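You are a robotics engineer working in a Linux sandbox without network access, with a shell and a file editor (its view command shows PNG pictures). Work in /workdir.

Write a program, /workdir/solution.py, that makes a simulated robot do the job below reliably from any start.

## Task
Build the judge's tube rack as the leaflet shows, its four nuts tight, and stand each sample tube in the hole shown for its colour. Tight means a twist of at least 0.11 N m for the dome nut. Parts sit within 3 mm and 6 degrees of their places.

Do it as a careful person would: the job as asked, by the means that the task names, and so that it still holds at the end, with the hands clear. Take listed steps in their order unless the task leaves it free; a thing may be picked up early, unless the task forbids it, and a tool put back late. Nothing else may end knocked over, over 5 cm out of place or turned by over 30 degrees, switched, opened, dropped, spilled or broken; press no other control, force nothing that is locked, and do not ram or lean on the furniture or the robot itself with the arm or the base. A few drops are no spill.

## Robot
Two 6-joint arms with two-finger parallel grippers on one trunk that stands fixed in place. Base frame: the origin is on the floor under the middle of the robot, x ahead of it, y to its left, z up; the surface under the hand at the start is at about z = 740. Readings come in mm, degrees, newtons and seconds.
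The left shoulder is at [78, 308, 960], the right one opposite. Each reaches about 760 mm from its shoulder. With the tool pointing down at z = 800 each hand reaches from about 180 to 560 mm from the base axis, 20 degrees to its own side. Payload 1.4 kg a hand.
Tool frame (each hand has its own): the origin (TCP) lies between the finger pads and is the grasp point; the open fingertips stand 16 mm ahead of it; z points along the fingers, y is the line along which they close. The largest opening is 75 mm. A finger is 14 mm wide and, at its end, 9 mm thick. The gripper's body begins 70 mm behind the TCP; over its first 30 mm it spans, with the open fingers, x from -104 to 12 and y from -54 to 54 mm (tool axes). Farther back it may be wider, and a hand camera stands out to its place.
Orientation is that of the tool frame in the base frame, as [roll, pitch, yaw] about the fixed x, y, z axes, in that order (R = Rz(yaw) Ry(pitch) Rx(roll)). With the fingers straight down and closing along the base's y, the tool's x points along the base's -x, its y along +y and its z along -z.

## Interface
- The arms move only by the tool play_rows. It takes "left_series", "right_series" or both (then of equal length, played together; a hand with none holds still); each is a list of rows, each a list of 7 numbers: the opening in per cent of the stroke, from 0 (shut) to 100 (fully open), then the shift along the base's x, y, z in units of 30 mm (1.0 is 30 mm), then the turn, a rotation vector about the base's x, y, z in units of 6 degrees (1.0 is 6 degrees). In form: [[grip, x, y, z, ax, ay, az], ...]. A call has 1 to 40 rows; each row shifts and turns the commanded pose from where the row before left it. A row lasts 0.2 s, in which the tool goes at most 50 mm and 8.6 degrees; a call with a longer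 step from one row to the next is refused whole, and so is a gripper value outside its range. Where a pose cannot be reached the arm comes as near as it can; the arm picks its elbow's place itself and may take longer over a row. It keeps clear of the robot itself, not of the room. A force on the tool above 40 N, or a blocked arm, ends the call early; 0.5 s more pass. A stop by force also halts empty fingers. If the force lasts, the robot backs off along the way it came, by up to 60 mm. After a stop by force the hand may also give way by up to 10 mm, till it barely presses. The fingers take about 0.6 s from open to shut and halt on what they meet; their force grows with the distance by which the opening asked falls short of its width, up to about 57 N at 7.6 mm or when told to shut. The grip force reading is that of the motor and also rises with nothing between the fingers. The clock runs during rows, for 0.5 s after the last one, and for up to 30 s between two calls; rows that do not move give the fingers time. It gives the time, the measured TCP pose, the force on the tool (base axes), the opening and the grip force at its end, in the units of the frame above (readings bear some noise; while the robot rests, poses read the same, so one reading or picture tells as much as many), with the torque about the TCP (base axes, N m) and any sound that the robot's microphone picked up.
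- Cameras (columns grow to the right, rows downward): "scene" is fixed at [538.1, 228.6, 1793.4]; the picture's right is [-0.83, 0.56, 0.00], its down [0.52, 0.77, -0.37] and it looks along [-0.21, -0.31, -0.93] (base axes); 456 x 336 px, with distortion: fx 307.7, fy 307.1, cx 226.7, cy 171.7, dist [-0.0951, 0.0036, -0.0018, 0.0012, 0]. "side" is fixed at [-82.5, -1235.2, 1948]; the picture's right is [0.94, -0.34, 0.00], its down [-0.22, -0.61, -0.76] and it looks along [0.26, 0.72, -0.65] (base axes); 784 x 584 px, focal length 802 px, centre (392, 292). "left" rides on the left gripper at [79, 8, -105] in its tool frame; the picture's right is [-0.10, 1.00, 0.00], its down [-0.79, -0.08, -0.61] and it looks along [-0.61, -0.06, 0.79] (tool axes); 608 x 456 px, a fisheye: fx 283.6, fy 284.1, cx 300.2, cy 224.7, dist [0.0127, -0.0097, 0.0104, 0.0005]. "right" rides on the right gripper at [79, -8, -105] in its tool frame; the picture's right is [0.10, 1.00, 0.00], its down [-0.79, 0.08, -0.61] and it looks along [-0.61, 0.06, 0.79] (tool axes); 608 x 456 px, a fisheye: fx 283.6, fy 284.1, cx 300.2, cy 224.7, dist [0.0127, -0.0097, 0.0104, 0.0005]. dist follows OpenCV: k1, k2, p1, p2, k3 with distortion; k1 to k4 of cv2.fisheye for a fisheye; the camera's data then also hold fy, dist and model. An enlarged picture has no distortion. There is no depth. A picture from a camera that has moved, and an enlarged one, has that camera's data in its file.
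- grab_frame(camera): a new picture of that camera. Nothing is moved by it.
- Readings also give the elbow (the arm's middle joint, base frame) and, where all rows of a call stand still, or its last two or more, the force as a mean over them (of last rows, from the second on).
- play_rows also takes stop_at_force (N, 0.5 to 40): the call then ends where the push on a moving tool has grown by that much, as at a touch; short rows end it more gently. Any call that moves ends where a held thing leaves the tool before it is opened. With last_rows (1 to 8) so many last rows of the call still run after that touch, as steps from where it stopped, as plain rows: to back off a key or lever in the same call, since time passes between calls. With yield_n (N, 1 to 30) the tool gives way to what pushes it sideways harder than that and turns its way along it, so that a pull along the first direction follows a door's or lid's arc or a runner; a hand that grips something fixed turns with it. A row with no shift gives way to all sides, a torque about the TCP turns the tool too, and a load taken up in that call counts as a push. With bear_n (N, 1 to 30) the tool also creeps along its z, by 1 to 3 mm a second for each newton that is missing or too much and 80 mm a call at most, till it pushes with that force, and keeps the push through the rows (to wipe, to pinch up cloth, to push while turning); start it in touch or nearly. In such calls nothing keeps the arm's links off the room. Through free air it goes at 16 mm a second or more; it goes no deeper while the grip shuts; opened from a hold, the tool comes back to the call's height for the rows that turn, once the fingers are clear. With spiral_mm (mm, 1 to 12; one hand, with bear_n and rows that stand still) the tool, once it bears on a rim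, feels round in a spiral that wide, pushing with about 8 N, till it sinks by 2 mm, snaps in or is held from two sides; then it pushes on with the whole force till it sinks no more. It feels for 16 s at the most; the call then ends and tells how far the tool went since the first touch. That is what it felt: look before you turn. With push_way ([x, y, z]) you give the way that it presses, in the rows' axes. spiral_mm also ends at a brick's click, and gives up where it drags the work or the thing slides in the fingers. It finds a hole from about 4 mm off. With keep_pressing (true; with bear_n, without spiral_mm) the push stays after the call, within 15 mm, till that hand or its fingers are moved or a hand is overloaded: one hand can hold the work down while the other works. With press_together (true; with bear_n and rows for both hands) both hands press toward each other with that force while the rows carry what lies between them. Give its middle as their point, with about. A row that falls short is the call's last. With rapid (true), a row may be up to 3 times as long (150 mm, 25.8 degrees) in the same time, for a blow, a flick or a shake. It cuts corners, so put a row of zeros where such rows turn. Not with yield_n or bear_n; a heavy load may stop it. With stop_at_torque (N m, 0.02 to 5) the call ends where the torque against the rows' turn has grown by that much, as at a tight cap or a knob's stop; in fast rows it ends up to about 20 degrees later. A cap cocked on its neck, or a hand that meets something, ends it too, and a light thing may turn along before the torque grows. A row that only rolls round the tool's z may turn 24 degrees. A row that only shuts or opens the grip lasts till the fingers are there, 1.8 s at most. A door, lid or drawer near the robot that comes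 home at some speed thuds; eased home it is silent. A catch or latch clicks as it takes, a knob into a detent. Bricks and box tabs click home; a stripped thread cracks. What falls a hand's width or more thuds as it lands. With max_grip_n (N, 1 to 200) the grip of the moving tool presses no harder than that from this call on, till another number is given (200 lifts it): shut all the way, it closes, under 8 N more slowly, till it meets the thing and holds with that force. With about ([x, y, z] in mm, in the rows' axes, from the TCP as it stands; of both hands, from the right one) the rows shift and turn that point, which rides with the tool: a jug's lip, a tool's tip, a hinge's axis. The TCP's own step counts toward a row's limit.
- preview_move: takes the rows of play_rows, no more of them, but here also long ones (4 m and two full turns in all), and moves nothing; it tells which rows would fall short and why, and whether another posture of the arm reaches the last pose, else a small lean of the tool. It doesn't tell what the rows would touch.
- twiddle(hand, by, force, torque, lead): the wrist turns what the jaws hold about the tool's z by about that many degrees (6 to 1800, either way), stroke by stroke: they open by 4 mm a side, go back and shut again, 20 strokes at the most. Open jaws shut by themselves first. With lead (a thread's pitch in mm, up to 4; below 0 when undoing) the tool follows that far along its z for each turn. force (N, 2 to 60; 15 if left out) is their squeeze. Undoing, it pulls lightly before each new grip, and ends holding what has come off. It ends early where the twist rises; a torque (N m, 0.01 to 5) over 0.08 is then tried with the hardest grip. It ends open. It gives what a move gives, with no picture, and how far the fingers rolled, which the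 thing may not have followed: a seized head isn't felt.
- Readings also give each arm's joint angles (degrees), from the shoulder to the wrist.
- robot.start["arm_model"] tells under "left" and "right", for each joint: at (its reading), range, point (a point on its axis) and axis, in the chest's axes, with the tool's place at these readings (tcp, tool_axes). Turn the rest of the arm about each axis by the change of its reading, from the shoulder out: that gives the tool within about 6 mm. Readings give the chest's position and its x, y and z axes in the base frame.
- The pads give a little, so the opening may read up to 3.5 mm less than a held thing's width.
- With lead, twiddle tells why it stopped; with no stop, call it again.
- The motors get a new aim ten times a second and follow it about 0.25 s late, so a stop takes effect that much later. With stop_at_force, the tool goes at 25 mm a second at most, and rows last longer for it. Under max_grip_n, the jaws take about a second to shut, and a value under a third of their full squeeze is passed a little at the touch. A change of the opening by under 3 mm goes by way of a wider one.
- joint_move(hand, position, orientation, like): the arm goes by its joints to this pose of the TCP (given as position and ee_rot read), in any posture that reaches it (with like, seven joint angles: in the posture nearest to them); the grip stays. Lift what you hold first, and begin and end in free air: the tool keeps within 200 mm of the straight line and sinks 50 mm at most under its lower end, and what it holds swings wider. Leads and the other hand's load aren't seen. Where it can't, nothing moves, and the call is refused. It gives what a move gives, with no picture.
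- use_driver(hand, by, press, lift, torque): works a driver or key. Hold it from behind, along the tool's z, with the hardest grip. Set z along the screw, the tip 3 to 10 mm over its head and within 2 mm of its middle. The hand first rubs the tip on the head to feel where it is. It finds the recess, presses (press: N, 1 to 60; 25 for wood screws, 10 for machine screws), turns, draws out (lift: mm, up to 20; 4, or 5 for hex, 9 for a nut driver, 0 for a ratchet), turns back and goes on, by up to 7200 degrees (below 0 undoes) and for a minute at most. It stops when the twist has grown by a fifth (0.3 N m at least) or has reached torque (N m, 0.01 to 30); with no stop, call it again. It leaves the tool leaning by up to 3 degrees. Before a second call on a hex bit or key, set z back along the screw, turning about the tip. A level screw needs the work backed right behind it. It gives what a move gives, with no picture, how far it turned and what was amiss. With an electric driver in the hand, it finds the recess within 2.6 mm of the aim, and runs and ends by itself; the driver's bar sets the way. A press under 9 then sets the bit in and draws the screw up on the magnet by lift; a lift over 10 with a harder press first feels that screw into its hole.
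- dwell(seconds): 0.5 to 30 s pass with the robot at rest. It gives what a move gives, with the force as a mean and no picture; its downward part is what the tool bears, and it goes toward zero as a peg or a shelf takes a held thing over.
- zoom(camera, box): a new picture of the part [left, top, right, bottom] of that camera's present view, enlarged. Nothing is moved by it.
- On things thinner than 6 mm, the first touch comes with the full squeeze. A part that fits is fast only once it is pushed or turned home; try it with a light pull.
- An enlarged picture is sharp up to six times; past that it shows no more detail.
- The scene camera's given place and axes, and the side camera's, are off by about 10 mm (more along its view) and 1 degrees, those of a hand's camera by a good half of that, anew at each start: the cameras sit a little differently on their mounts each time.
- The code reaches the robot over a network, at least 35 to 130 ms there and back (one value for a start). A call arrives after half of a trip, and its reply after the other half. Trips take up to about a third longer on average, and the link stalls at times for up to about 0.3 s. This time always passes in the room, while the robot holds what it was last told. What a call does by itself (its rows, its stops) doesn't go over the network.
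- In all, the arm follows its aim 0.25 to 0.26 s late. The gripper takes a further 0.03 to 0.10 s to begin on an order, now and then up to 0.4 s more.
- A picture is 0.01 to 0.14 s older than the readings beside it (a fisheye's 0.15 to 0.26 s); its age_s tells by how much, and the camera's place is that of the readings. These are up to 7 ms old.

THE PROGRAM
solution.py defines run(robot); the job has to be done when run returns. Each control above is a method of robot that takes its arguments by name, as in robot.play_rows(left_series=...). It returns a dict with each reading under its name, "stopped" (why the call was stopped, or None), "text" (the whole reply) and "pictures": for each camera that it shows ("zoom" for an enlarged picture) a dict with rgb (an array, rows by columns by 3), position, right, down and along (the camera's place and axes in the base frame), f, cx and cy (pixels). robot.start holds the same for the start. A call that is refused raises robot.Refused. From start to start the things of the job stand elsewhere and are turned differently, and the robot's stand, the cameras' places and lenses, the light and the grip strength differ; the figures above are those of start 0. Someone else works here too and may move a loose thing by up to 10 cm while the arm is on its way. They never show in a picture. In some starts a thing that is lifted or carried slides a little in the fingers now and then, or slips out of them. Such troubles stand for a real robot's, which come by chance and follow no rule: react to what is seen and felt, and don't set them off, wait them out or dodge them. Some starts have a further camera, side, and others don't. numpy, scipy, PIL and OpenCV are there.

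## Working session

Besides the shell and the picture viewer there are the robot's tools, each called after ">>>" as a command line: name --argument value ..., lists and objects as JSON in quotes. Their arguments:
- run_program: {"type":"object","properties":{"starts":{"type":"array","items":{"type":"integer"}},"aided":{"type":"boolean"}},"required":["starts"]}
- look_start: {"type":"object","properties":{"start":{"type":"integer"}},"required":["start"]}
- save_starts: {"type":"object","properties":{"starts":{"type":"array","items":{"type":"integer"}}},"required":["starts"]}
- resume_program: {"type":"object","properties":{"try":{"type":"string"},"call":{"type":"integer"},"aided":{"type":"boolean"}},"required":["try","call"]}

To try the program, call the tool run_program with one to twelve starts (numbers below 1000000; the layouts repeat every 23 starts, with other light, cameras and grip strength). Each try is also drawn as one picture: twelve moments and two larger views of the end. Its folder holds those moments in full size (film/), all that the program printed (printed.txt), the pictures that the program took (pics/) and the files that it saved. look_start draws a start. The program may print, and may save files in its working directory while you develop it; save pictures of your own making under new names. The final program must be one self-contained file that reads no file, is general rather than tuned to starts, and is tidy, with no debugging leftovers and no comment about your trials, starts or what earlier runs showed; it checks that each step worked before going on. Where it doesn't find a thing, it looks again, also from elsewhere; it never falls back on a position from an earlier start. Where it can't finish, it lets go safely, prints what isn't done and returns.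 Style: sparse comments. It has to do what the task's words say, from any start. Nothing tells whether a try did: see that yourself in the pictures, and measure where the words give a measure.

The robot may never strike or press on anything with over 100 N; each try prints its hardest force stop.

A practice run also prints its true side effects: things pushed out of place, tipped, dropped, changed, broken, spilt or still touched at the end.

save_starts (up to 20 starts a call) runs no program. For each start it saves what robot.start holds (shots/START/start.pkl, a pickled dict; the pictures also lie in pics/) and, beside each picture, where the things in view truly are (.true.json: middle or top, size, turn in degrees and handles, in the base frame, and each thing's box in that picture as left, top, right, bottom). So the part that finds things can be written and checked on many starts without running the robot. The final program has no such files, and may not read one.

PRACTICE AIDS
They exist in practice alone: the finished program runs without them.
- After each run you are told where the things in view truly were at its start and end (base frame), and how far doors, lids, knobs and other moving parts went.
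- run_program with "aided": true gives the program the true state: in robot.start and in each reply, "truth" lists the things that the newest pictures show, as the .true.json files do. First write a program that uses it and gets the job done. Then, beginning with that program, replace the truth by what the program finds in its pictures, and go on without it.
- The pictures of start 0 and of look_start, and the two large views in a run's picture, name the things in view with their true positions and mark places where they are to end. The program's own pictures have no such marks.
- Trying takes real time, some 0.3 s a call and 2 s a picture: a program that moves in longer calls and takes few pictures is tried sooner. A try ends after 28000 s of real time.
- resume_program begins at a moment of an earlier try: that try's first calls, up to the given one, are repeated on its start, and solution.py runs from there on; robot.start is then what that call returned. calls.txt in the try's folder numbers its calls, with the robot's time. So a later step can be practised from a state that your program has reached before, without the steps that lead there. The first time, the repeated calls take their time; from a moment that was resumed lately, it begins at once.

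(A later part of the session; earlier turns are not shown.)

```bash
cd /workdir; cat src/i_work.py | tail -n +331; cat src/j_job.py
```

```text
    def picture_of(self, hand, thing):
        if thing.kind not in SIZES:
            return mask_hand(hand.look(), self.load)
        return mask_hand(hand.zoom(apply(thing.pose, EZ * 105), 30) if thing.kind == "tube" else hand.zoom(thing.middle, 38))

    def examine(self, hand, thing):
        """Measures where a thing is. Returns the place from which it was seen."""
        picture = self.picture_of(hand, thing)
        try:
            if thing.kind in SMALL:
                examine_part(picture, thing, self.scene)
            else:
                (examine_tube if thing.kind == "tube" else examine_slab)(picture, thing)
        except Lost:
            self.scene.dismiss(thing)
            raise
        thing.examined = True
        return picture.pose[:3, 3]

    def reach_for(self, plan):
        """Brings the open fingers round a thing. Returns its pose, or None if a closer look calls for another plan."""
        thing, hand, hold = plan.thing, plan.hand, plan.hold
        self.use(hand)
        hand.grip, before = plan.pick.opening, copy.copy(thing)
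        over = self.above(hand, plan.pick.pose @ hold.tool, 60)
        if thing.kind == "plate":
            self.look_out(hand, thing, over)
        else:
            self.go(hand, over)
            hand.play([], 1)
        eye = self.examine(hand, thing)
        if (thing.kind, thing.lying) != (before.kind, before.lying) or norm(thing.middle - before.middle) > 12:
            return None
        near = [pose for pose in hold.poses(thing) if apart(pose, plan.pick.pose)[1] < 32 * DEG]
        pose = best_stance(hand, hold.tool, near, self.scene.relief(thing), [hand.grip]).pose
        if pose is None:
            return None
        spin, over = inv(thing.pose) @ pose, shifted(pose @ hold.tool, over[:3, 3] - (plan.pick.pose @ hold.tool)[:3, 3])
        if apart(hand.tool, over)[0] > 20:
            self.go(hand, over)
        self.carry(hand.glide(over, still=0))
        self.carry(hand.glide(shifted(pose @ hold.tool, EZ * 22), still=3))
        examine_again(self.picture_of(hand, thing), thing, eye)
        grasp = thing.pose @ spin @ hold.tool
        hand.trim(shifted(grasp, EZ * 22), 1.0)
        self.carry(hand.onward(grasp, still=2))
        hand.trim(grasp, 1.0, 1)
        if short_of(hand, grasp) > 3.8:
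            raise Trouble("the fingers met something on their way down")
        if abs(grasp[2, 1]) > 0.1:
            hand.onward(shifted(grasp, -2 * EZ))
        return thing.pose @ spin

    def pick(self, plan):
        """Picks a thing up. Returns False if a closer look calls for another plan."""
        thing, hand, hold = plan.thing, plan.hand, plan.hold
        pose = self.reach_for(plan)
        if pose is None:
            return False
        for _ in range(3):
            self.held = inv(hand.tool) @ pose
            if not hand.fingers(0, hold.force):
                break
            hand.glide(shifted(hand.tool, EZ))
        if not max(-3.8, -hold.width / 2) < hand.opening - hold.width < 3 + 2 * hold.rough:
            hand.fingers(plan.pick.opening)
            raise Trouble(f"the fingers missed the {thing.kind}")
        if thing.kind in SIZES:
            self.held[1, 3] = inv(hold.tool)[1, 3]
        if thing.kind in SMALL:
            resting = hand.tool @ self.held
            resting[2, 3] = thing.ground + thing.lying * SIZES[thing.kind][1]
            self.held = inv(hand.tool) @ resting
        self.thing, self.taken, self.grasped, self.gripped = thing, plan, self.held, hand.opening
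        plan.pick.pose = pose
        self.scene.loose = [other for other in self.scene.loose if other is not thing]
        self.rise(hand, 20)
        return True

    def let_go(self, opening):
        self.hand.fingers(opening)
        thing, self.thing = self.thing, None
        return thing

    def measure_held(self, picture):
        held = examine_held(picture, self.thing, self.held)
        if held is not None:
            self.held = held
        elif self.thing.kind != "tube" and self.thing.tries < 3:
            raise Trouble(f"the {self.thing.kind} does not sit well in the fingers")

    def depth_shift(self, seated, goal):
        """Pictures leave distances in doubt, but a part that has not slid has a known height. Returns the shift that this calls for."""
        tool, sight = seated @ inv(self.held), unit(self.held[:3, 3] - self.hand.model.mount[:3, 3])
        if goal.kind not in SMALL or norm(cross((self.held - self.grasped)[:3, 3], sight)) > 2.8:
            return np.zeros(3)
        ray, lacking = tool[:3, :3] @ sight, BASE_TOP + goal.local[2, 3] - (tool @ self.grasped)[2, 3]
        return ray * np.clip(lacking * ray[2] / (ray[2] ** 2 + 0.16), -5, 5)

    def hover(self, goal, spin, height):
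        """Brings the held thing over the rack, measuring both. Returns the pose that it is to have on its seat."""
        hand, rack, kind = self.hand, self.scene.rack, goal.kind

        def aim():
            return shifted(goal.pose @ spin @ inv(self.held), EZ * height)

        if kind == "plate":
            self.rise(hand)
            self.look_out(hand, rack, self.above(hand, aim()))
            eye = self.examine(hand, rack)
        if apart(hand.tool, aim())[0] > 25:
            self.go(hand, self.above(hand, aim()))
        for _ in range(3):
            self.carry(hand.glide(aim(), still=2))
            hand.trim(aim(), 1.5, 1)
            self.carry(hand.play([], 1))
            picture, off = mask_hand(hand.look()), np.zeros(3)
            if kind == "plate":
                examine_again(mask_hand(copy.copy(picture), self.load), rack, eye)
            else:
                examine_slab(mask_hand(picture, self.load), rack)
                along, radius = (105, 25) if kind == "tube" else (SIZES[kind][0] / 2 - 8, SIZES[kind][0] / 2 + 18)
                picture = mask_hand(hand.zoom(apply(hand.tool @ self.held, EZ * along), radius))
            self.measure_held(picture)
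            if kind in SMALL:
                off = examine_tip(mask_hand(picture, self.load), apply(rack.pose, np.r_[goal.local[:2, 3], ROD_TIP]))
            if np.all(np.less(apart(hand.tool, shifted(aim(), off)), (6, 4 * DEG))):
                break
        seated = shifted(goal.pose @ spin, off)
        return shifted(seated, self.depth_shift(seated, goal))

    def peck(self, mouth, depth):
        """Presses down lightly past a pose of the tool. Returns how far above it the tool stays, and how far aside."""
        self.hand.trim(shifted(mouth, EZ * 3.5), 0.7)
        self.carry(self.hand.onward(shifted(mouth, -EZ * depth), 5, 3))
        return short_of(self.hand, mouth), norm((self.hand.tool - mouth)[:2, 3])

    def seek(self, goal, spin):
        """Pecks about the held thing's way in till it enters. Returns the pose that it is to have on its seat.

        A nut enters only a little, so the height of the rod's tip is first felt with its rim.
        """
        hand, kind, nut = self.hand, goal.kind, goal.kind == "nut"
        for offsets in PECKS:
            centre, heights = self.hover(goal, spin, goal.entry + 14), []
            across = unit(hand.tool[:3, 1] * (1, 1, 0)) * {"tube": 3, "plate": 1.5}.get(kind, 1)
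            for x, y in [(0, 4.5)] * nut + offsets:
                pose = shifted(centre, x * cross(EZ, across) + y * across)
                mouth = shifted(pose @ inv(self.held), EZ * goal.entry)
                height, aside = self.peck(mouth, 7 if nut else 9)
                heights.append(height)
                if kind == "tube" and height < -5.5:
                    return centre
                if aside < 4.5 and (1.7 < max(heights) - height < 4.8 if nut else height < -5.5):
                    return pose
                self.carry(hand.glide(shifted(mouth, EZ * max(4, height + 3)), 10))
        raise Trouble(f"the {kind} does not go in")

    def lower(self, seated):
        """Lowers the held thing till the tool has a pose, and shifts it a little where it sticks."""
        hand = self.hand
        for aside in (0, 1.5, -1.5):
            stopped = hand.onward(shifted(seated, (aside, aside, 0)), 10, 2)
            self.carry()
            if not stopped and short_of(hand, seated) < 6:
                return
            hand.glide(shifted(seated, EZ * (short_of(hand, seated) + 4)), 10)

    def thread_on(self, goal, end):
        """Takes the held thing over a rod or into a hole of the rack, and lets go. If it slips, it may be there all the same."""
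        hand, rack = self.hand, self.scene.rack
        part = Thing(goal.kind, goal.local, self.thing.colour)
        try:
            pose = self.seek(goal, inv(goal.pose) @ end.pose)
            if goal.kind != "nut":
                self.lower(shifted(pose @ inv(self.held), EZ * (end.drop + 1)))
            self.let_go(end.opening)
        finally:
            if self.thing is None:
                rack.parts.append(part)
        self.rise(hand, 30)
        if part.kind == "plate":
            self.look_out(hand, rack, hand.tool)
        hand.play([], 1)
        part.examined = examine_seat(hand, rack, part)[0]

    def set_down(self, pose, drop, opening):
        """Sets the held thing down in a pose."""
        hand = self.hand
        end = shifted(pose @ inv(self.held), EZ * (drop - 0.5))
        self.go(hand, self.above(hand, end, 15))
        self.carry(hand.glide(shifted(end, EZ * 12), 15, 2))
        if self.thing.kind == "base":
            self.carry(hand.glide(end, 10, 2))
        else:
            hand.trim(shifted(end, EZ * 12), 1.5, 1)
            hand.onward(end, 6, 2)
        thing = self.let_go(opening)
        thing.pose, thing.ground = pose, None
        if thing.kind != "base":
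            self.scene.loose.append(thing)
        self.rise(hand, 50)
        if thing.kind == "plate":
            self.look_out(hand, thing, hand.tool)
        hand.play([], 1)
        self.examine(hand, thing)

    def confirm(self, part):
        """Looks at a part of the rack from elsewhere, and strikes it off if it is not there."""
        rack = self.scene.rack
        hand = self.view(apply(rack.pose, part.place + EZ * (SIZES[part.kind][0] if part.kind in SIZES else 0)))
        picture, bare = mask_hand(hand.look()), copy.copy(rack)
        bare.parts = [other for other in rack.parts if other is not part]
        try:
            examine_slab(picture, rack)
        except Lost:
            rack.examined = False
            examine_slab(picture, bare)
            rack.pose, rack.examined = bare.pose, True
        part.examined = examine_seat(hand, rack, part)[0]
        if not part.examined:
            rack.parts = bare.parts
            raise Lost(f"a {part.kind} is not in its place")

    def screw_down(self, nut):
        """Turns a nut stroke by stroke till it seats, and tightens it."""
        rack = self.scene.rack
        hand, first, last = plan_strokes(self.scene, self.hands, nut)
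        if hand is None:
            raise Trouble("no hand can turn a nut")
        self.use(hand)
        hand.grip = NUT_GAP
        self.go(hand, self.above(hand, nut_grip(apply(rack.pose, nut.place), first, 4), 30))
        hand.play([], 1)
        self.examine(hand, rack)
        nut.examined, pose = examine_seat(hand, rack, nut)
        if not nut.examined:
            raise Trouble("a nut is not seen on its rod")
        spanner = Spanner(hand, nut, apply(rack.pose, nut.place), yaw_of(pose), first, last)
        spanner.settle()
        idle, stops, most = [0.03], 0, nut.turns + 9
        for _ in range(60):
            stops = stops + 1 if spanner.stroke() else 0
            if not 12 < hand.opening < 18:
                nut.examined = False
                raise Trouble("the fingers missed the nut")
            idle += [hand.twist] * (not stops)
            self.carry(spanner.shift(first))
            if stops and (nut.turns > 4.5 or stops > 2):
                nut.tight = spanner.tighten(np.median(idle))
                self.carry(spanner.shift(spanner.heading if nut.tight else first))
            if nut.tight or nut.turns > most:
                break
        if not nut.tight:
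            raise Trouble("a nut does not seat")
        self.rise(hand, 30)
        hand.play([], 1)
        self.examine(hand, rack)


# ---------------------------------------------------------------- the job

NAMES = {"short": "short spacers", "long": "long spacers", "plate": "plates", "nut": "tight nuts", "tube": "tubes"}


class Job(Worker):
    def __init__(self, robot):
        super().__init__(robot)
        self.robot = robot
        self.stale, self.sited, self.troubled = True, False, False

    def wanted_pairs(self):
        """The loose things that could go onto the rack next, each with its seat."""
        kind, seats = self.scene.rack.open_seats()
        things = sorted((thing for thing in self.scene.loose if thing.kind == kind), key=lambda thing: thing.place[0])
        return [(thing, seat) for seat in seats for thing in things if kind != "tube" or thing.colour == self.scene.colour_for(seat)]

    def inspect(self, part):
        """Looks closely at a small part of doubtful kind, or at something that may be one."""
        scene = self.scene
        scene.leads = [lead for lead in scene.leads if lead is not part]
        try:
            self.examine(self.view(part.middle), part)
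        except Lost:
            return scene.dismiss(part)
        taken = [other.middle for other in scene.loose] + list(apply(scene.rack.pose, RODS))
        if norm((taken - part.middle)[:, :2], axis=1).min() > 7:
            scene.loose.append(part)

    def search_for(self, kind):
        """Looks for a part that is needed among those that were taken for another kind."""
        scene = self.scene
        doubtful = [thing for thing in scene.loose if thing.kind in SMALL and not thing.examined]
        doubtful.sort(key=lambda thing: (scene.lacking(thing.kind) >= 0, thing.score))
        if kind not in SMALL or not doubtful + scene.leads:
            raise Lost(f"no {kind} is to be had")
        self.inspect((doubtful + scene.leads)[0])

    def move(self, plan):
        plan.thing.tries += 1
        if plan.thing.tries > 6 and plan.thing is not self.scene.rack:
            self.scene.dismiss(plan.thing)
            raise Lost(f"a {plan.thing.kind} cannot be brought to its place")
        picked = self.pick(plan)
        if picked and plan.goal.on_rack:
            self.thread_on(plan.goal, plan.end)
        elif picked:
            self.set_down(plan.end.pose, plan.end.drop, plan.end.opening)
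        return picked

    def add(self, kind):
        """Makes a move toward getting a part of a kind onto the rack."""
        known = kind != "tube" or self.scene.colours_agree()
        plan = plan_part(self.scene, self.hands, self.wanted_pairs()) if known else Plan()
        if plan.hand:
            self.move(plan)
        else:
            self.search_for(kind)

    def look_over(self):
        self.survey()
        scene = self.scene
        if not (scene.rack and scene.rack.examined and scene.colours):
            raise Lost("the base or the leaflet is not to be seen")
        self.stale = False

    def advance(self):
        """Does the next thing that is to be done. Returns False if nothing is left."""
        scene, rack = self.scene, self.scene.rack
        unsure = [part for part in rack.parts if not part.examined] if rack and rack.examined else []
        for thing in scene.loose + [rack] * bool(rack):
            thing.settle()
        if unsure:
            self.confirm(unsure[0])
        elif self.stale:
            self.look_over()
        elif not all(hand.grounded for hand in self.hands):
            self.feel_table(next(hand for hand in self.hands if not hand.grounded))
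        elif scene.lacking(*SMALL) > 0 and scene.leads:
            self.inspect(scene.leads[0])
        elif not self.sited:
            plan = plan_site(scene, self.hands)
            self.sited = not plan.hand or rack.tries > 3 or self.move(plan)
        elif any(part.kind == "nut" and not part.tight for part in rack.parts):
            self.screw_down(next(part for part in rack.parts if part.kind == "nut" and not part.tight))
        elif not rack.open_seats()[1]:
            return False
        else:
            self.add(rack.open_seats()[0])
        return True

    def put_aside(self):
        """Sets the held thing down: a small part on a free spot if one can be reached, all else where it came from."""
        thing, taken = self.thing, self.taken
        for spot in free_spots(self.scene, self.hands, thing) if thing.kind in SMALL else ():
            end = Goal(self.scene, thing, spot).stance(self.hand, inv(self.held), self.gripped + 1, taken.hold.rough and thing.lying)
            if end.pose is not None:
                return self.set_down(end.pose, end.drop, end.opening)
        self.set_down(taken.pick.pose, 1.5, taken.pick.opening)

    def recover(self):
        """Frees the hand after a step that went wrong, and makes it prefer other postures."""
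        hand = self.hand
        if hand and not hand.parked:
            hand.shunned.append((hand.q, 1.0))
            if not self.thing and hand.grip == 0:
                hand.fingers(hand.opening + 9)
            self.rise(hand, 20)
        if self.thing:
            self.put_aside()
        self.troubled = False

    def progress(self):
        return sum(part.examined + part.tight for part in self.scene.rack.parts) if self.scene.rack else 0

    def work(self):
        """Goes on till all is done, or till setbacks pile up without progress."""
        setbacks, most = [], 0
        while setbacks.count(most) < 10 and len(setbacks) < 40:
            try:
                if self.troubled:
                    self.recover()
                elif not self.advance():
                    break
            except (Trouble, self.robot.Refused) as trouble:
                print("Setback:", trouble)
                self.troubled, self.stale = True, self.stale or isinstance(trouble, Lost)
                setbacks.append(most)
            most = max(most, self.progress())

    def finish(self):
        """Leaves both hands empty and clear, and tells what is not done."""
        if self.troubled:
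            with contextlib.suppress(Trouble):
                self.recover()
        if self.thing:
            height = apply(self.hand.tool, self.load)[:, 2].min() - TABLE
            with contextlib.suppress(Trouble):
                self.hand.glide(shifted(self.hand.tool, -EZ * height), stop_at_force=12)
            self.let_go(self.taken.pick.opening)
        for hand in self.hands:
            with contextlib.suppress(Trouble):
                self.park(hand)
        parts = self.scene.rack.parts if self.scene.rack else []
        for kind, name in NAMES.items():
            done = sum(part.kind == kind and part.examined and (part.tight or kind != "nut") for part in parts)
            if done < COUNTS[kind]:
                print(f"Not done: {COUNTS[kind] - done} of the {name}")


def run(robot):
    job = Job(robot)
    job.work()
    job.finish()
```

```bash
cd /workdir; cat src/c_hand.py src/d_room.py src/g_scene.py
```

```text
# ---------------------------------------------------------------- moving one arm

STROKE = 75.0


class Trouble(Exception):
    """A step did not work as planned."""


class Lost(Trouble):
    """A thing is not where it was thought to be."""


def between(A, B, t):
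    return frame(A[:3, 3] + (B[:3, 3] - A[:3, 3]) * t, turn(turn_vector(B[:3, :3] @ A[:3, :3].T) * t) @ A[:3, :3])


def apart(A, B):
    return norm(A[:3, 3] - B[:3, 3]), norm(turn_vector(A[:3, :3].T @ B[:3, :3]))


def eased(count):
    """Shares of a way, for rows that set off and arrive gently."""
    steps = np.minimum(1, np.minimum(np.arange(1, count + 3) / 2, np.arange(count + 2, 0, -1) / 3))
    return np.cumsum(steps) / steps.sum()


class Hand:
    def __init__(self, robot, name):
        self.robot, self.name = robot, name
        self.side = 1 if name == "left" else -1
        self.root = np.array([60.0, 300 * self.side, 960])
        mount = frame((79.2, 7.7 * self.side, -104.7), turn(EZ * (90 + 5.6 * self.side) * DEG) @ turn(-EX * 37.75 * DEG))
        self.model = ArmModel(self.root, mount)
        self.slack = np.zeros(6)
        self.grip = STROKE
        self.read(robot.start)
        self.aim = self.reading
        self.lens, self.shunned = None, []
        self.parked = self.grounded = False

    def read(self, reply):
        def value(key):
            return np.array(reply[f"{self.name}_{key}"], float)
        self.reply = reply
        self.reading = frame(value("position"), Rotation.from_euler("xyz", value("ee_rot"), degrees=True).as_matrix())
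        self.q = joints_for(self.root, self.reading)[0]
        self.opening, self.force = float(value("opening")), value("contact_force")
        self.twist = value("moment")[2]

    @property
    def tool(self):
        return self.model.tool(self.q, self.slack)

    def joints(self, M):
        q = self.model.solve(M, self.slack)
        if q is None or joint_room(q) < 0:
            raise Trouble("a pose is out of reach")
        return q

    def as_read(self, q):
        return chain(self.root, q)[6]

    def rows(self, poses):
        return {self.name + "_series": [
            [float(v) for v in (100 * self.grip / STROKE, *(B[:3, 3] - A[:3, 3]) / 30,
                                *turn_vector(B[:3, :3] @ A[:3, :3].T) / (6 * DEG))]
            for A, B in zip([self.aim] + poses, poses)]}

    def play(self, poses, still=0, **options):
        """Plays commanded poses, given as they would be read. Returns why the arm stopped, if it did."""
        poses = poses + [poses[-1] if poses else self.aim] * still
        for first in range(0, len(poses), 40):
            batch = poses[first:first + 40]
            self.read(self.robot.play_rows(**self.rows(batch), **options))
            for moved in np.diff([joints_for(self.root, M)[0] for M in [self.aim] + batch], axis=0):
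                self.slack = np.clip(self.slack + moved / (0.25 * DEG), -1, 1)
            stopped = self.reply["stopped"] or ("out of reach" if "out of reach" in self.reply["text"] else None)
            self.aim = self.reading if stopped or options.keys() & {"bear_n", "yield_n"} else batch[-1]
            if stopped:
                return stopped
        return None

    def route(self, waypoints, pace):
        """Commanded poses that lead through joint angles."""
        corners = [joints_for(self.root, self.aim)[0]] + list(waypoints)
        poses = []
        for a, b in zip(corners, corners[1:]):
            trial = [self.as_read(a + (b - a) * t) for t in np.linspace(0, 1, 9)]
            length, angle = 8 * np.max([apart(A, B) for A, B in zip(trial, trial[1:])], 0)
            if length > 0.5 or angle > 0.1 * DEG:
                count = int(max(length / pace, angle / min(8 * DEG, pace * 0.2 * DEG))) + 1
                poses += [self.as_read(a + (b - a) * t) for t in eased(count)]
        return poses

    def can_play(self, poses):
        sparse = poses[::-1][::len(poses) // 40 + 1][::-1]
        return not poses or "short" not in self.robot.preview_move(**self.rows(sparse))["text"]

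    def swing(self, waypoints, pace=45.0, still=2):
        return self.play(self.route(waypoints, pace), still)

    def line(self, goal, pace, still, **options):
        length, angle = apart(self.aim, goal)
        count = int(max(length / pace, angle / min(8 * DEG, pace * 0.4 * DEG))) + 1
        shares = eased(count) if length > 6 else np.arange(1, count + 1) / count
        return self.play([between(self.aim, goal, t) for t in shares], still, **options)

    def glide(self, M, pace=25.0, still=1, **options):
        """Moves straight to a true pose."""
        return self.line(self.as_read(self.joints(M)), pace, still, **options)

    def onward(self, M, pace=10.0, still=1, **options):
        """Moves straight to a true pose, keeping the lead that the command has over the arm."""
        goal = self.as_read(self.joints(M))
        ahead = frame(self.aim[:3, 3] + goal[:3, 3] - self.reading[:3, 3], goal[:3, :3] @ self.reading[:3, :3].T @ self.aim[:3, :3])
        return self.line(ahead, pace, still, **options)

    def trim(self, M, tolerance=0.5, tries=3):
        for _ in range(tries):
            length, angle = apart(self.tool, M)
            if length < tolerance and angle < 0.5 * DEG:
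                break
            if self.onward(between(self.tool, M, 1 if length > 4 else 0.8)) or apart(self.aim, self.reading)[0] > 16:
                raise Trouble("something is in the hand's way")

    def touch(self, M):
        """Presses down lightly past a pose. Returns how far above it the fingers met something."""
        self.onward(shifted(M, -6 * EZ), 8, 3)
        held_up = self.tool[2, 3] - M[2, 3]
        return held_up + 0.12 * (held_up + 6)

    def fingers(self, opening, force=None, still=2):
        self.grip = float(np.clip(opening, 0, STROKE))
        return self.play([], still, **({} if force is None else {"max_grip_n": force}))

    def picture(self, data):
        picture = Picture(data)
        picture.q, picture.causes = self.q, self.model.causes(self.q, self.slack)
        picture.hand, picture.opening = self, self.opening
        picture.tool = self.tool
        picture.pose = picture.tool @ self.model.mount
        return picture

    def look(self):
        picture = self.picture(self.robot.grab_frame(camera=self.name)["pictures"][self.name])
        self.lens = copy.copy(picture)
        return picture

    def zoom(self, point, radius):
        """An enlarged picture of what lies within a radius of a point."""
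        self.lens.pose = self.tool @ self.model.mount
        size = int(np.clip(2 * radius * self.lens.scale(point), 100, 400))
        left, top = np.clip(np.round(self.lens.project(point) - size / 2), 0, self.lens.size - size)
        box = [int(v) for v in (left, top, left + size, top + size)]
        return self.picture(self.robot.zoom(camera=self.name, box=box)["pictures"]["zoom"])


# ---------------------------------------------------------------- room to move

def box_points(low, high, spacing):
    points = grid(*[np.linspace(a, b, int((b - a) / spacing) + 2) for a, b in zip(low, high)])
    return points[np.any((points == low) | (points == high), 1)]


def finger_points():
    rows = []
    for z in np.r_[16:0:-2, 0:-20:-4, -20:-70:-5]:
        back = np.interp(z, (-56, -15, 0, 16), (-104, -58, -44, -6.5))
        front = np.interp(z, (-70, -36, 16), (12, 8.5, 7))
        thick = np.interp(z, (-62, 16), (29, 6))
        rows.append(box_points((back, 0, z), (front, thick, z), 3.5 if z > -20 else 7))
    return np.unique(np.vstack(rows), axis=0)


FINGER_POINTS = finger_points()
CAMERA_POINTS = apply(frame((90.5, 8, -127), turn(-EY * 37.75 * DEG)),
                      np.vstack([box_points((-11, -9, -11), (11, 9, 11), 5), box_points((-4, -7, 11), (10, 7, 22), 5)]))
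BODY_POINTS = np.vstack([box_points((-104, -54, -100), (12, 54, -70), 9), box_points((-80, -38, -170), (-8, 38, -100), 14),
                         box_points((-10, -8, -140), (80, 14, -120), 8), CAMERA_POINTS])
WRIST_POINTS = box_points((-100, -36, -30), (40, 36, 110), 18)
FOREARM_POINTS = box_points((-95, -42, 0), (-20, 42, 280), 22)


def hand_points(opening):
    finger = FINGER_POINTS + (0, opening / 2, 0)
    return np.vstack([finger, finger * (1, -1, 1)])


def arm_points(hand, q, opening, load=None, tool=None):
    """Points on the fingers, and on the rest of hand and forearm with what the hand holds."""
    frames = hand.model.frames(q, np.zeros((4, 6)))
    tool = frames[6] if tool is None else tool
    rest = [apply(tool, BODY_POINTS * (1, hand.side, 1)), apply(frames[3], WRIST_POINTS), apply(frames[2], FOREARM_POINTS)]
    if load is not None:
        rest.append(apply(tool, load))
    return apply(tool, hand_points(opening)), np.vstack(rest)


class Relief:
    """How high things stand over each spot of the table."""
    CELL, CORNER, SHAPE = 2.0, np.array([-120.0, -800.0]), (800, 600)

    def __init__(self):
        self.z = np.full(self.SHAPE, TABLE, np.float32)
        self.widened = {}
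        self.block(grid((-100, 158), (-440, 440)), 900)

    def cells(self, points):
        return (np.asarray(points)[..., :2] - self.CORNER) / self.CELL

    def block(self, points, top):
        cover = np.zeros(self.SHAPE, np.uint8)
        cv2.fillConvexPoly(cover, cv2.convexHull(np.int32(np.round(self.cells(points) * 16))), 1, shift=4)
        np.maximum(self.z, np.float32(top), out=self.z, where=cover > 0)

    def post(self, centre, radius, top):
        self.block(circle_edge(np.r_[centre[:2], 0], radius, 16), top)

    def height(self, points, margin=0):
        if margin not in self.widened:
            n = 2 * round(margin / self.CELL) + 1
            self.widened[margin] = cv2.dilate(self.z, cv2.getStructuringElement(cv2.MORPH_ELLIPSE, (n, n)))
        i = np.clip(np.round(self.cells(points)), 0, np.array(self.SHAPE[::-1]) - 1).astype(int)
        return self.widened[margin][i[..., 1], i[..., 0]]

    def room(self, points):
        """How far points are from all that stands on the table."""
        if "room" not in self.widened:
            self.widened["room"] = cv2.distanceTransform(np.uint8(self.z <= TABLE), cv2.DIST_L2, 5) * self.CELL
        return self.height(points, "room")

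    def headroom(self, points, margin):
        return np.min(points[:, 2] - self.height(points, margin))


MARGINS = (14, 6, 2, 0)


def clearance(hand, q, relief, opening, load=None, tool=None, close=False):
    """The widest of the margins that the arm keeps to all around it, or -1. At close work they count sideways only."""
    fingers, rest = arm_points(hand, q, opening, load, tool)
    if q[2] > 130 * DEG:
        local = apply(inv(chain(hand.root, q)[1]), rest[:len(BODY_POINTS)])
        if np.hypot(local[:, 0], local[:, 1]).min() < 58:
            return -1
    for margin in MARGINS:
        above = 0.8 * margin * (margin > 6 and not close)
        if relief.headroom(fingers, margin) > above and relief.headroom(rest, margin + 4 * (margin < 6)) > 3 - 2 * close + above:
            return margin
    return -1


def ways(hand, goal, relief, opening, load=None):
    """Yields lists of waypoints that lead clear to the goal's joint angles, the simplest first."""
    start, known = hand.q, {}
    ends = [(hand.as_read(q)[:3, 3], min(2, clearance(hand, q, relief, opening, load))) for q in (start, goal)]

    def free(a, b):
        key = (a.tobytes(), b.tobytes())
        if key not in known:
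            count = int(abs(b - a) @ (500, 500, 400, 250, 200, 120) / 22) + 2
            known[key] = all(roomy(a + (b - a) * t) for t in sorted(np.linspace(0, 1, count), key=lambda t: abs(t - 0.5)))
        return known[key]

    def roomy(q):
        tip = hand.as_read(q)[:3, 3]
        needed = min([MARGINS[0]] + [margin for place, margin in ends if norm(tip - place) < 45])
        return joint_room(q) > 0 and clearance(hand, q, relief, opening, load) >= needed

    def lifted(q, angle):
        return q - np.array([0, 1, -0.3, 0, 0, 0]) * angle * DEG

    lifts = sorted(itertools.product((0, 6, 12, 20, 32), repeat=2), key=lambda pair: sum(pair) + max(pair))
    tucked = np.array([0, -5, 105, 60, 0, 0]) * DEG
    for detour in (0, 1, 2):
        for first, last in lifts:
            a, b = lifted(start, first), lifted(goal, last)
            middle = [[], [(a + b) / 4 + np.r_[(a + b)[0] / 4, tucked[1:] / 2]],
                      [np.r_[a[0], tucked[1:]], np.r_[b[0], tucked[1:]]]][detour]
            path = [start, a] + middle + [b, goal]
            if all(free(p, q) for p, q in zip(path, path[1:])):
                yield path[1:]


def travel(hand, M, relief, load=None, pace=45.0):
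    """Takes the hand through free air to a true pose. Returns why the arm stopped, if it did."""
    for path in itertools.islice(ways(hand, hand.joints(M), relief, max(hand.grip, hand.opening), load), 6):
        poses = hand.route(path, pace)
        if hand.can_play(poses):
            stopped = hand.play(poses, 2)
            if load is None and apart(hand.aim, hand.reading)[0] > 6:
                hand.aim = hand.reading
            return stopped
    raise Trouble("there is no clear way")


# ---------------------------------------------------------------- the scene

STEPS = [("short", RODS), ("plate", [EZ * 18]), ("long", RODS + EZ * 18), ("plate", [EZ * 60]),
         ("nut", RODS + EZ * 60), ("tube", HOLES)]


def crosses_slab(camera, points, z):
    """Whether the line of sight to each point meets a slab of the rack at that height, and whether before the point."""
    t = (z - camera[2]) / np.where(points[:, 2] == camera[2], 1e-6, points[:, 2] - camera[2])
    hit = camera + t[:, None] * (points - camera)
    return (abs(hit[:, 0]) < 75) & (abs(hit[:, 1]) < 30) & (t > 0), t < 1


def covers_place(pose, x, y, place):
    return np.all(abs(apply(inv(pose), place)[:2]) < (x, y))


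class Rack(Thing):
    """The base, with the parts built onto it posed in its own axes."""

    def __init__(self, pose):
        super().__init__("base", pose)
        self.parts = []

    @property
    def decks(self):
        return [0.0] + [part.place[2] for part in self.parts if part.kind == "plate"]

    def settle(self):
        self.pose = flat((*self.place[:2], BASE_TOP), yaw_of(self.pose))

    def empty(self, kind, seats):
        return [seat for seat in seats if not any(part.kind == kind and norm(part.place - seat) < 1 for part in self.parts)]

    def open_seats(self):
        """The kind of part that comes next, and the places that still lack one, in the handiest order."""
        for kind, seats in STEPS:
            outward = 1 if kind == "nut" else -1
            seats = sorted(self.empty(kind, seats), key=lambda seat: abs(seat[0]) * 10 + outward * apply(self.pose, seat)[0])
            if seats:
                return kind, seats
        return None, []

    def bare_from(self, rod):
        return max([0] + [part.points[:, 2].max() for part in self.parts
                          if part.kind == "plate" or norm((part.place - rod)[:2]) < 1])

    def outline(self, camera):
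        rows = [label_outline(camera)]
        rows += [side_edges(camera, rod, 2.45, self.bare_from(rod) + 2, ROD_TIP - 2, 0, 5) for rod in RODS
                 if self.bare_from(rod) < ROD_TIP - 6]
        rows += [side_edges(camera, part.place, 6, 2, 36, 0, 6) for part in self.parts if part.kind == "long"]
        rows = np.vstack(rows)
        for z in self.decks[1:]:
            rows = rows[~np.all(crosses_slab(camera, rows[:, :3], z), 0)]
        for deck in self.decks:
            rim = moved_outline(lambda eye: slab_outline(eye, 4 if deck else 8), frame(EZ * deck))(camera)
            rim = rim[(rim[:, 1] > -28) | (abs(rim[:, 0]) > 42) | (deck > 0)]
            for z in set(self.decks) - {deck}:
                rim = rim[~crosses_slab(camera, rim[:, :3], z)[0]]
            rows = np.vstack([rows, rim])
        return rows

    def raise_on(self, relief, without, spared):
        """Draws the rack into a relief, but for some of its parts and the rod at a spared place."""
        relief.block(corners(self.pose, 74, 29), BASE_TOP + self.decks[-1])
        relief.block(apply(self.pose, grid((-30, 30), (-43, -29), (0,))), BASE_TOP - 2)
        for rod in RODS:
            if spared is None or norm((rod - spared)[:2]) > 1:
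                relief.post(apply(self.pose, rod), 2.5, BASE_TOP + ROD_TIP)
        for part in self.parts:
            if part not in without:
                relief.block(apply(self.pose, part.points), BASE_TOP + part.points[:, 2].max())


class Scene:
    """What is known of the table."""

    def __init__(self):
        self.board = self.leaflet = self.rack = self.colours = self.table = None
        self.stand, self.block, self.loose, self.leads, self.blanks = [], [], [], [], []

    def wanted(self, kind):
        return COUNTS[kind] - sum(part.kind == kind for part in self.rack.parts)

    def lacking(self, *kinds):
        """How many things of these kinds are neither on the rack nor known to lie about."""
        return sum(map(self.wanted, kinds)) - sum(thing.kind in kinds for thing in self.loose)

    def dismiss(self, thing):
        """Forgets a thing that a close look did not bear out."""
        thing.examined = False
        self.loose = [other for other in self.loose if other is not thing]
        self.blanks.append(thing.middle)

    def dismissed(self, thing):
        return any(norm((thing.middle - blank)[:2]) < 8 for blank in self.blanks)

    def ground(self, place):
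        if covers_place(self.rack.pose, 74, 29, place):
            return BASE_TOP + self.rack.decks[-1]
        return BOARD_TOP if self.board and covers_place(self.board.pose, 75, 100, place) else TABLE

    def relief(self, *without, spared=None):
        relief = Relief()
        if self.board:
            relief.block(corners(self.board.pose, 75, 100), BOARD_TOP)
            for peg in PEGS:
                relief.post(apply(self.board.pose, peg), 1.5, BOARD_TOP + 11)
        if self.leaflet is not None:
            for depth in range(0, 140, 7):
                relief.block(apply(self.leaflet, grid((depth - 2, 200), (-218, 218), (0,))), TABLE + 10 + 2.2 * depth)
        for points in self.stand + self.block + [thing.points for thing in self.loose if thing not in without]:
            relief.block(points, points[:, 2].max())
        if self.rack and self.rack not in without:
            self.rack.raise_on(relief, without, spared)
        return relief

    def covers(self):
        """The corners of what hides the table."""
        hiding = [thing.points for thing in self.loose + [self.rack] if thing.kind in ("base", "plate", "tube")]
        hiding += [apply(self.rack.pose, part.points) for part in self.rack.parts]
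        hiding += [apply(self.rack.pose, grid((-32, 32), (-45, -29), (-11, -2)))]
        return hiding + [np.vstack(pieces) for pieces in (self.stand, self.block) if pieces]

    def note_stand(self, plates):
        if len(plates) == 2 and abs(norm(plates[0].place - plates[1].place) - 90) < 8:
            middle = frame((plates[0].place + plates[1].place) / 2, plates[0].pose[:3, :3])
            self.stand = [apply(middle, grid(x, y, z)) for x, y, z in (
                ((-55, -41), (-83, 83), (-18, -4)), ((41, 55), (-83, 83), (-18, -4)), ((-41, 41), (-8, 8), (-18, -12)))]

    def note_block(self, tubes):
        if len(tubes) == 6:
            middle, sides, angle = cv2.minAreaRect(np.float32([tube.place[:2] for tube in tubes]))
            if max(sides) < 115:
                x, y = np.array(sides) / 2 + 25
                self.block = [apply(flat((*middle, TABLE), angle * DEG), grid((-x, x), (-y, y), (0, 42)))]

    def take_in_slabs(self, pictures):
        """Finds the board, the base and the loose plates. Returns them."""
        view, count = mosaic(pictures, level(750))
        allowed = table_top(view) & (count > 1)
        self.board = find_board(view) or self.board
        slabs = find_slabs(view, allowed)
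        if self.rack:
            self.find_rack(pictures, slabs, allowed)
        else:
            self.rack = next((Rack(slab.pose) for slab in slabs if slab.kind == "base"), None)
            if not self.rack:
                return []
            self.rack.examined = True
        plates = [slab for slab in slabs if slab.kind == "plate" and norm(slab.place - self.rack.place) > 50]
        plates = plates[:self.wanted("plate")]
        for plate in plates:
            heights = [frame((*plate.place[:2], z), plate.pose[:3, :3]) for z in (PLATE_TOP, self.ground(plate.place) + 4)]
            plate.pose = best_of(vote(best_views(pictures, plate.place, 6), pose, slab_outline, 8) for pose in heights)[1]
        self.loose = plates + [thing for thing in self.loose if thing.kind in SMALL and thing.examined]
        return [mark for mark in (self.board, self.rack) if mark] + plates

    def find_rack(self, pictures, slabs, allowed):
        """Finds the rack again. With parts on it, it is taken not to have turned round."""
        rack, poses = self.rack, [slab.pose for slab in slabs if slab.kind == "base"]
        if rack.parts:
            tops = find_slabs(mosaic(pictures, level(BASE_TOP + rack.decks[-1] - 1))[0], allowed)
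            poses = [flat((*top.place[:2], BASE_TOP), yaw_of(rack.pose) + wrap(yaw_of(top.pose) - yaw_of(rack.pose), np.pi))
                     for top in tops]
        poses = [pose @ flat((0, 0, 0), a * DEG) for pose in poses for a in (-2, 0, 2)] + [rack.pose]
        score, pose = best_of(vote(best_views(pictures, pose[:3, 3], 5), pose, rack.outline, 6) for pose in poses)
        rack.examined = score > 0.4
        if rack.examined:
            rack.pose = pose

    def take_in_rest(self, pictures):
        view = mosaic(pictures, level(TABLE + 1))[0]
        if not self.colours:
            self.leaflet = find_leaflet(view)
            if self.leaflet is None:
                return
        self.table = table_top(view) & ~region(apply(self.leaflet, grid((-6, 300), (-220, 220), (0,))))
        known = [thing for thing in self.loose if thing.kind in SMALL]
        self.loose = [thing for thing in self.loose if thing.kind == "plate"]
        self.note_stand(self.loose)
        self.take_in_tubes(pictures)
        if not self.colours_agree():
            self.colours = read_map(pictures, self.leaflet) or self.colours
        self.leads = []
        if self.lacking(*SMALL):
            self.take_in_parts(pictures, known)

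    def take_in_tubes(self, pictures):
        placed = [apply(self.rack.pose, part.place) for part in self.rack.parts if part.kind == "tube"]
        tubes = [tube for tube in find_tubes(pictures, self.leaflet) if tube.score > 0.3 + 0.25 * self.dismissed(tube)
                 and all(norm(tube.place - place) > 17 for place in placed)][:self.wanted("tube")]
        self.note_block(tubes)
        self.loose += tubes

    def colours_agree(self):
        """Whether the tubes that stand about are those that the leaflet shows for the empty holes."""
        empty = self.rack.empty("tube", HOLES)
        return self.colours and sorted(map(self.colour_for, empty)) == sorted(t.colour for t in self.loose if t.kind == "tube")

    def colour_for(self, hole):
        return self.colours[norm(HOLES - hole, axis=1).argmin()]

    def take_in_parts(self, pictures, known):
        """Finds spacers and nuts. Those that are not clearly seen, nor known from a close look, are kept as leads."""
        rack, views = self.rack, covered(pictures, self.covers())
        table = self.table & ~region(corners(rack.pose, 76, 31))
        if self.board:
            board, pegs = self.board.pose, [region(corners(self.board.pose @ frame(peg), 6, 6)) for peg in PEGS]
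            parts = find_parts(views, TABLE, table & ~region(corners(board, 75, 100)))
            parts += find_parts(views, BOARD_TOP, region(corners(board, 73, 98)) & ~np.any(pegs, 0))
        else:
            parts = find_parts(views, TABLE, table)
        if rack.parts:
            rods = [region(corners(rack.pose @ frame(rod), 6, 6)) for rod in RODS]
            parts += find_parts(pictures, BASE_TOP + rack.decks[-1], region(corners(rack.pose, 71, 26)) & ~np.any(rods, 0), True)
        for part in parts:
            part.score -= 0.25 * (not self.on_table(part.place[None], 25)[0]) + 0.2 * self.dismissed(part)
        found = [thing for thing in known if any(norm((thing.middle - part.place)[:2]) < 12 for part in parts)]
        for part in sorted(parts, key=lambda part: -part.score):
            if all(norm((other.points - part.place)[:, :2], axis=1).min() > 8.5 for other in found):
                found.append(part)
        count = self.lacking(*SMALL)
        self.loose += [part for part in found[:count] if part.examined or part.score > 0.68]
        self.leads = [part for part in found[:count + 6] if part not in self.loose]

    def on_table(self, points, margin):
        inside = cv2.distanceTransform(np.uint8(np.pad(self.table, 1)), cv2.DIST_L2, 3)[1:-1, 1:-1] * CELL
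        return map_values(inside, points) > margin
```

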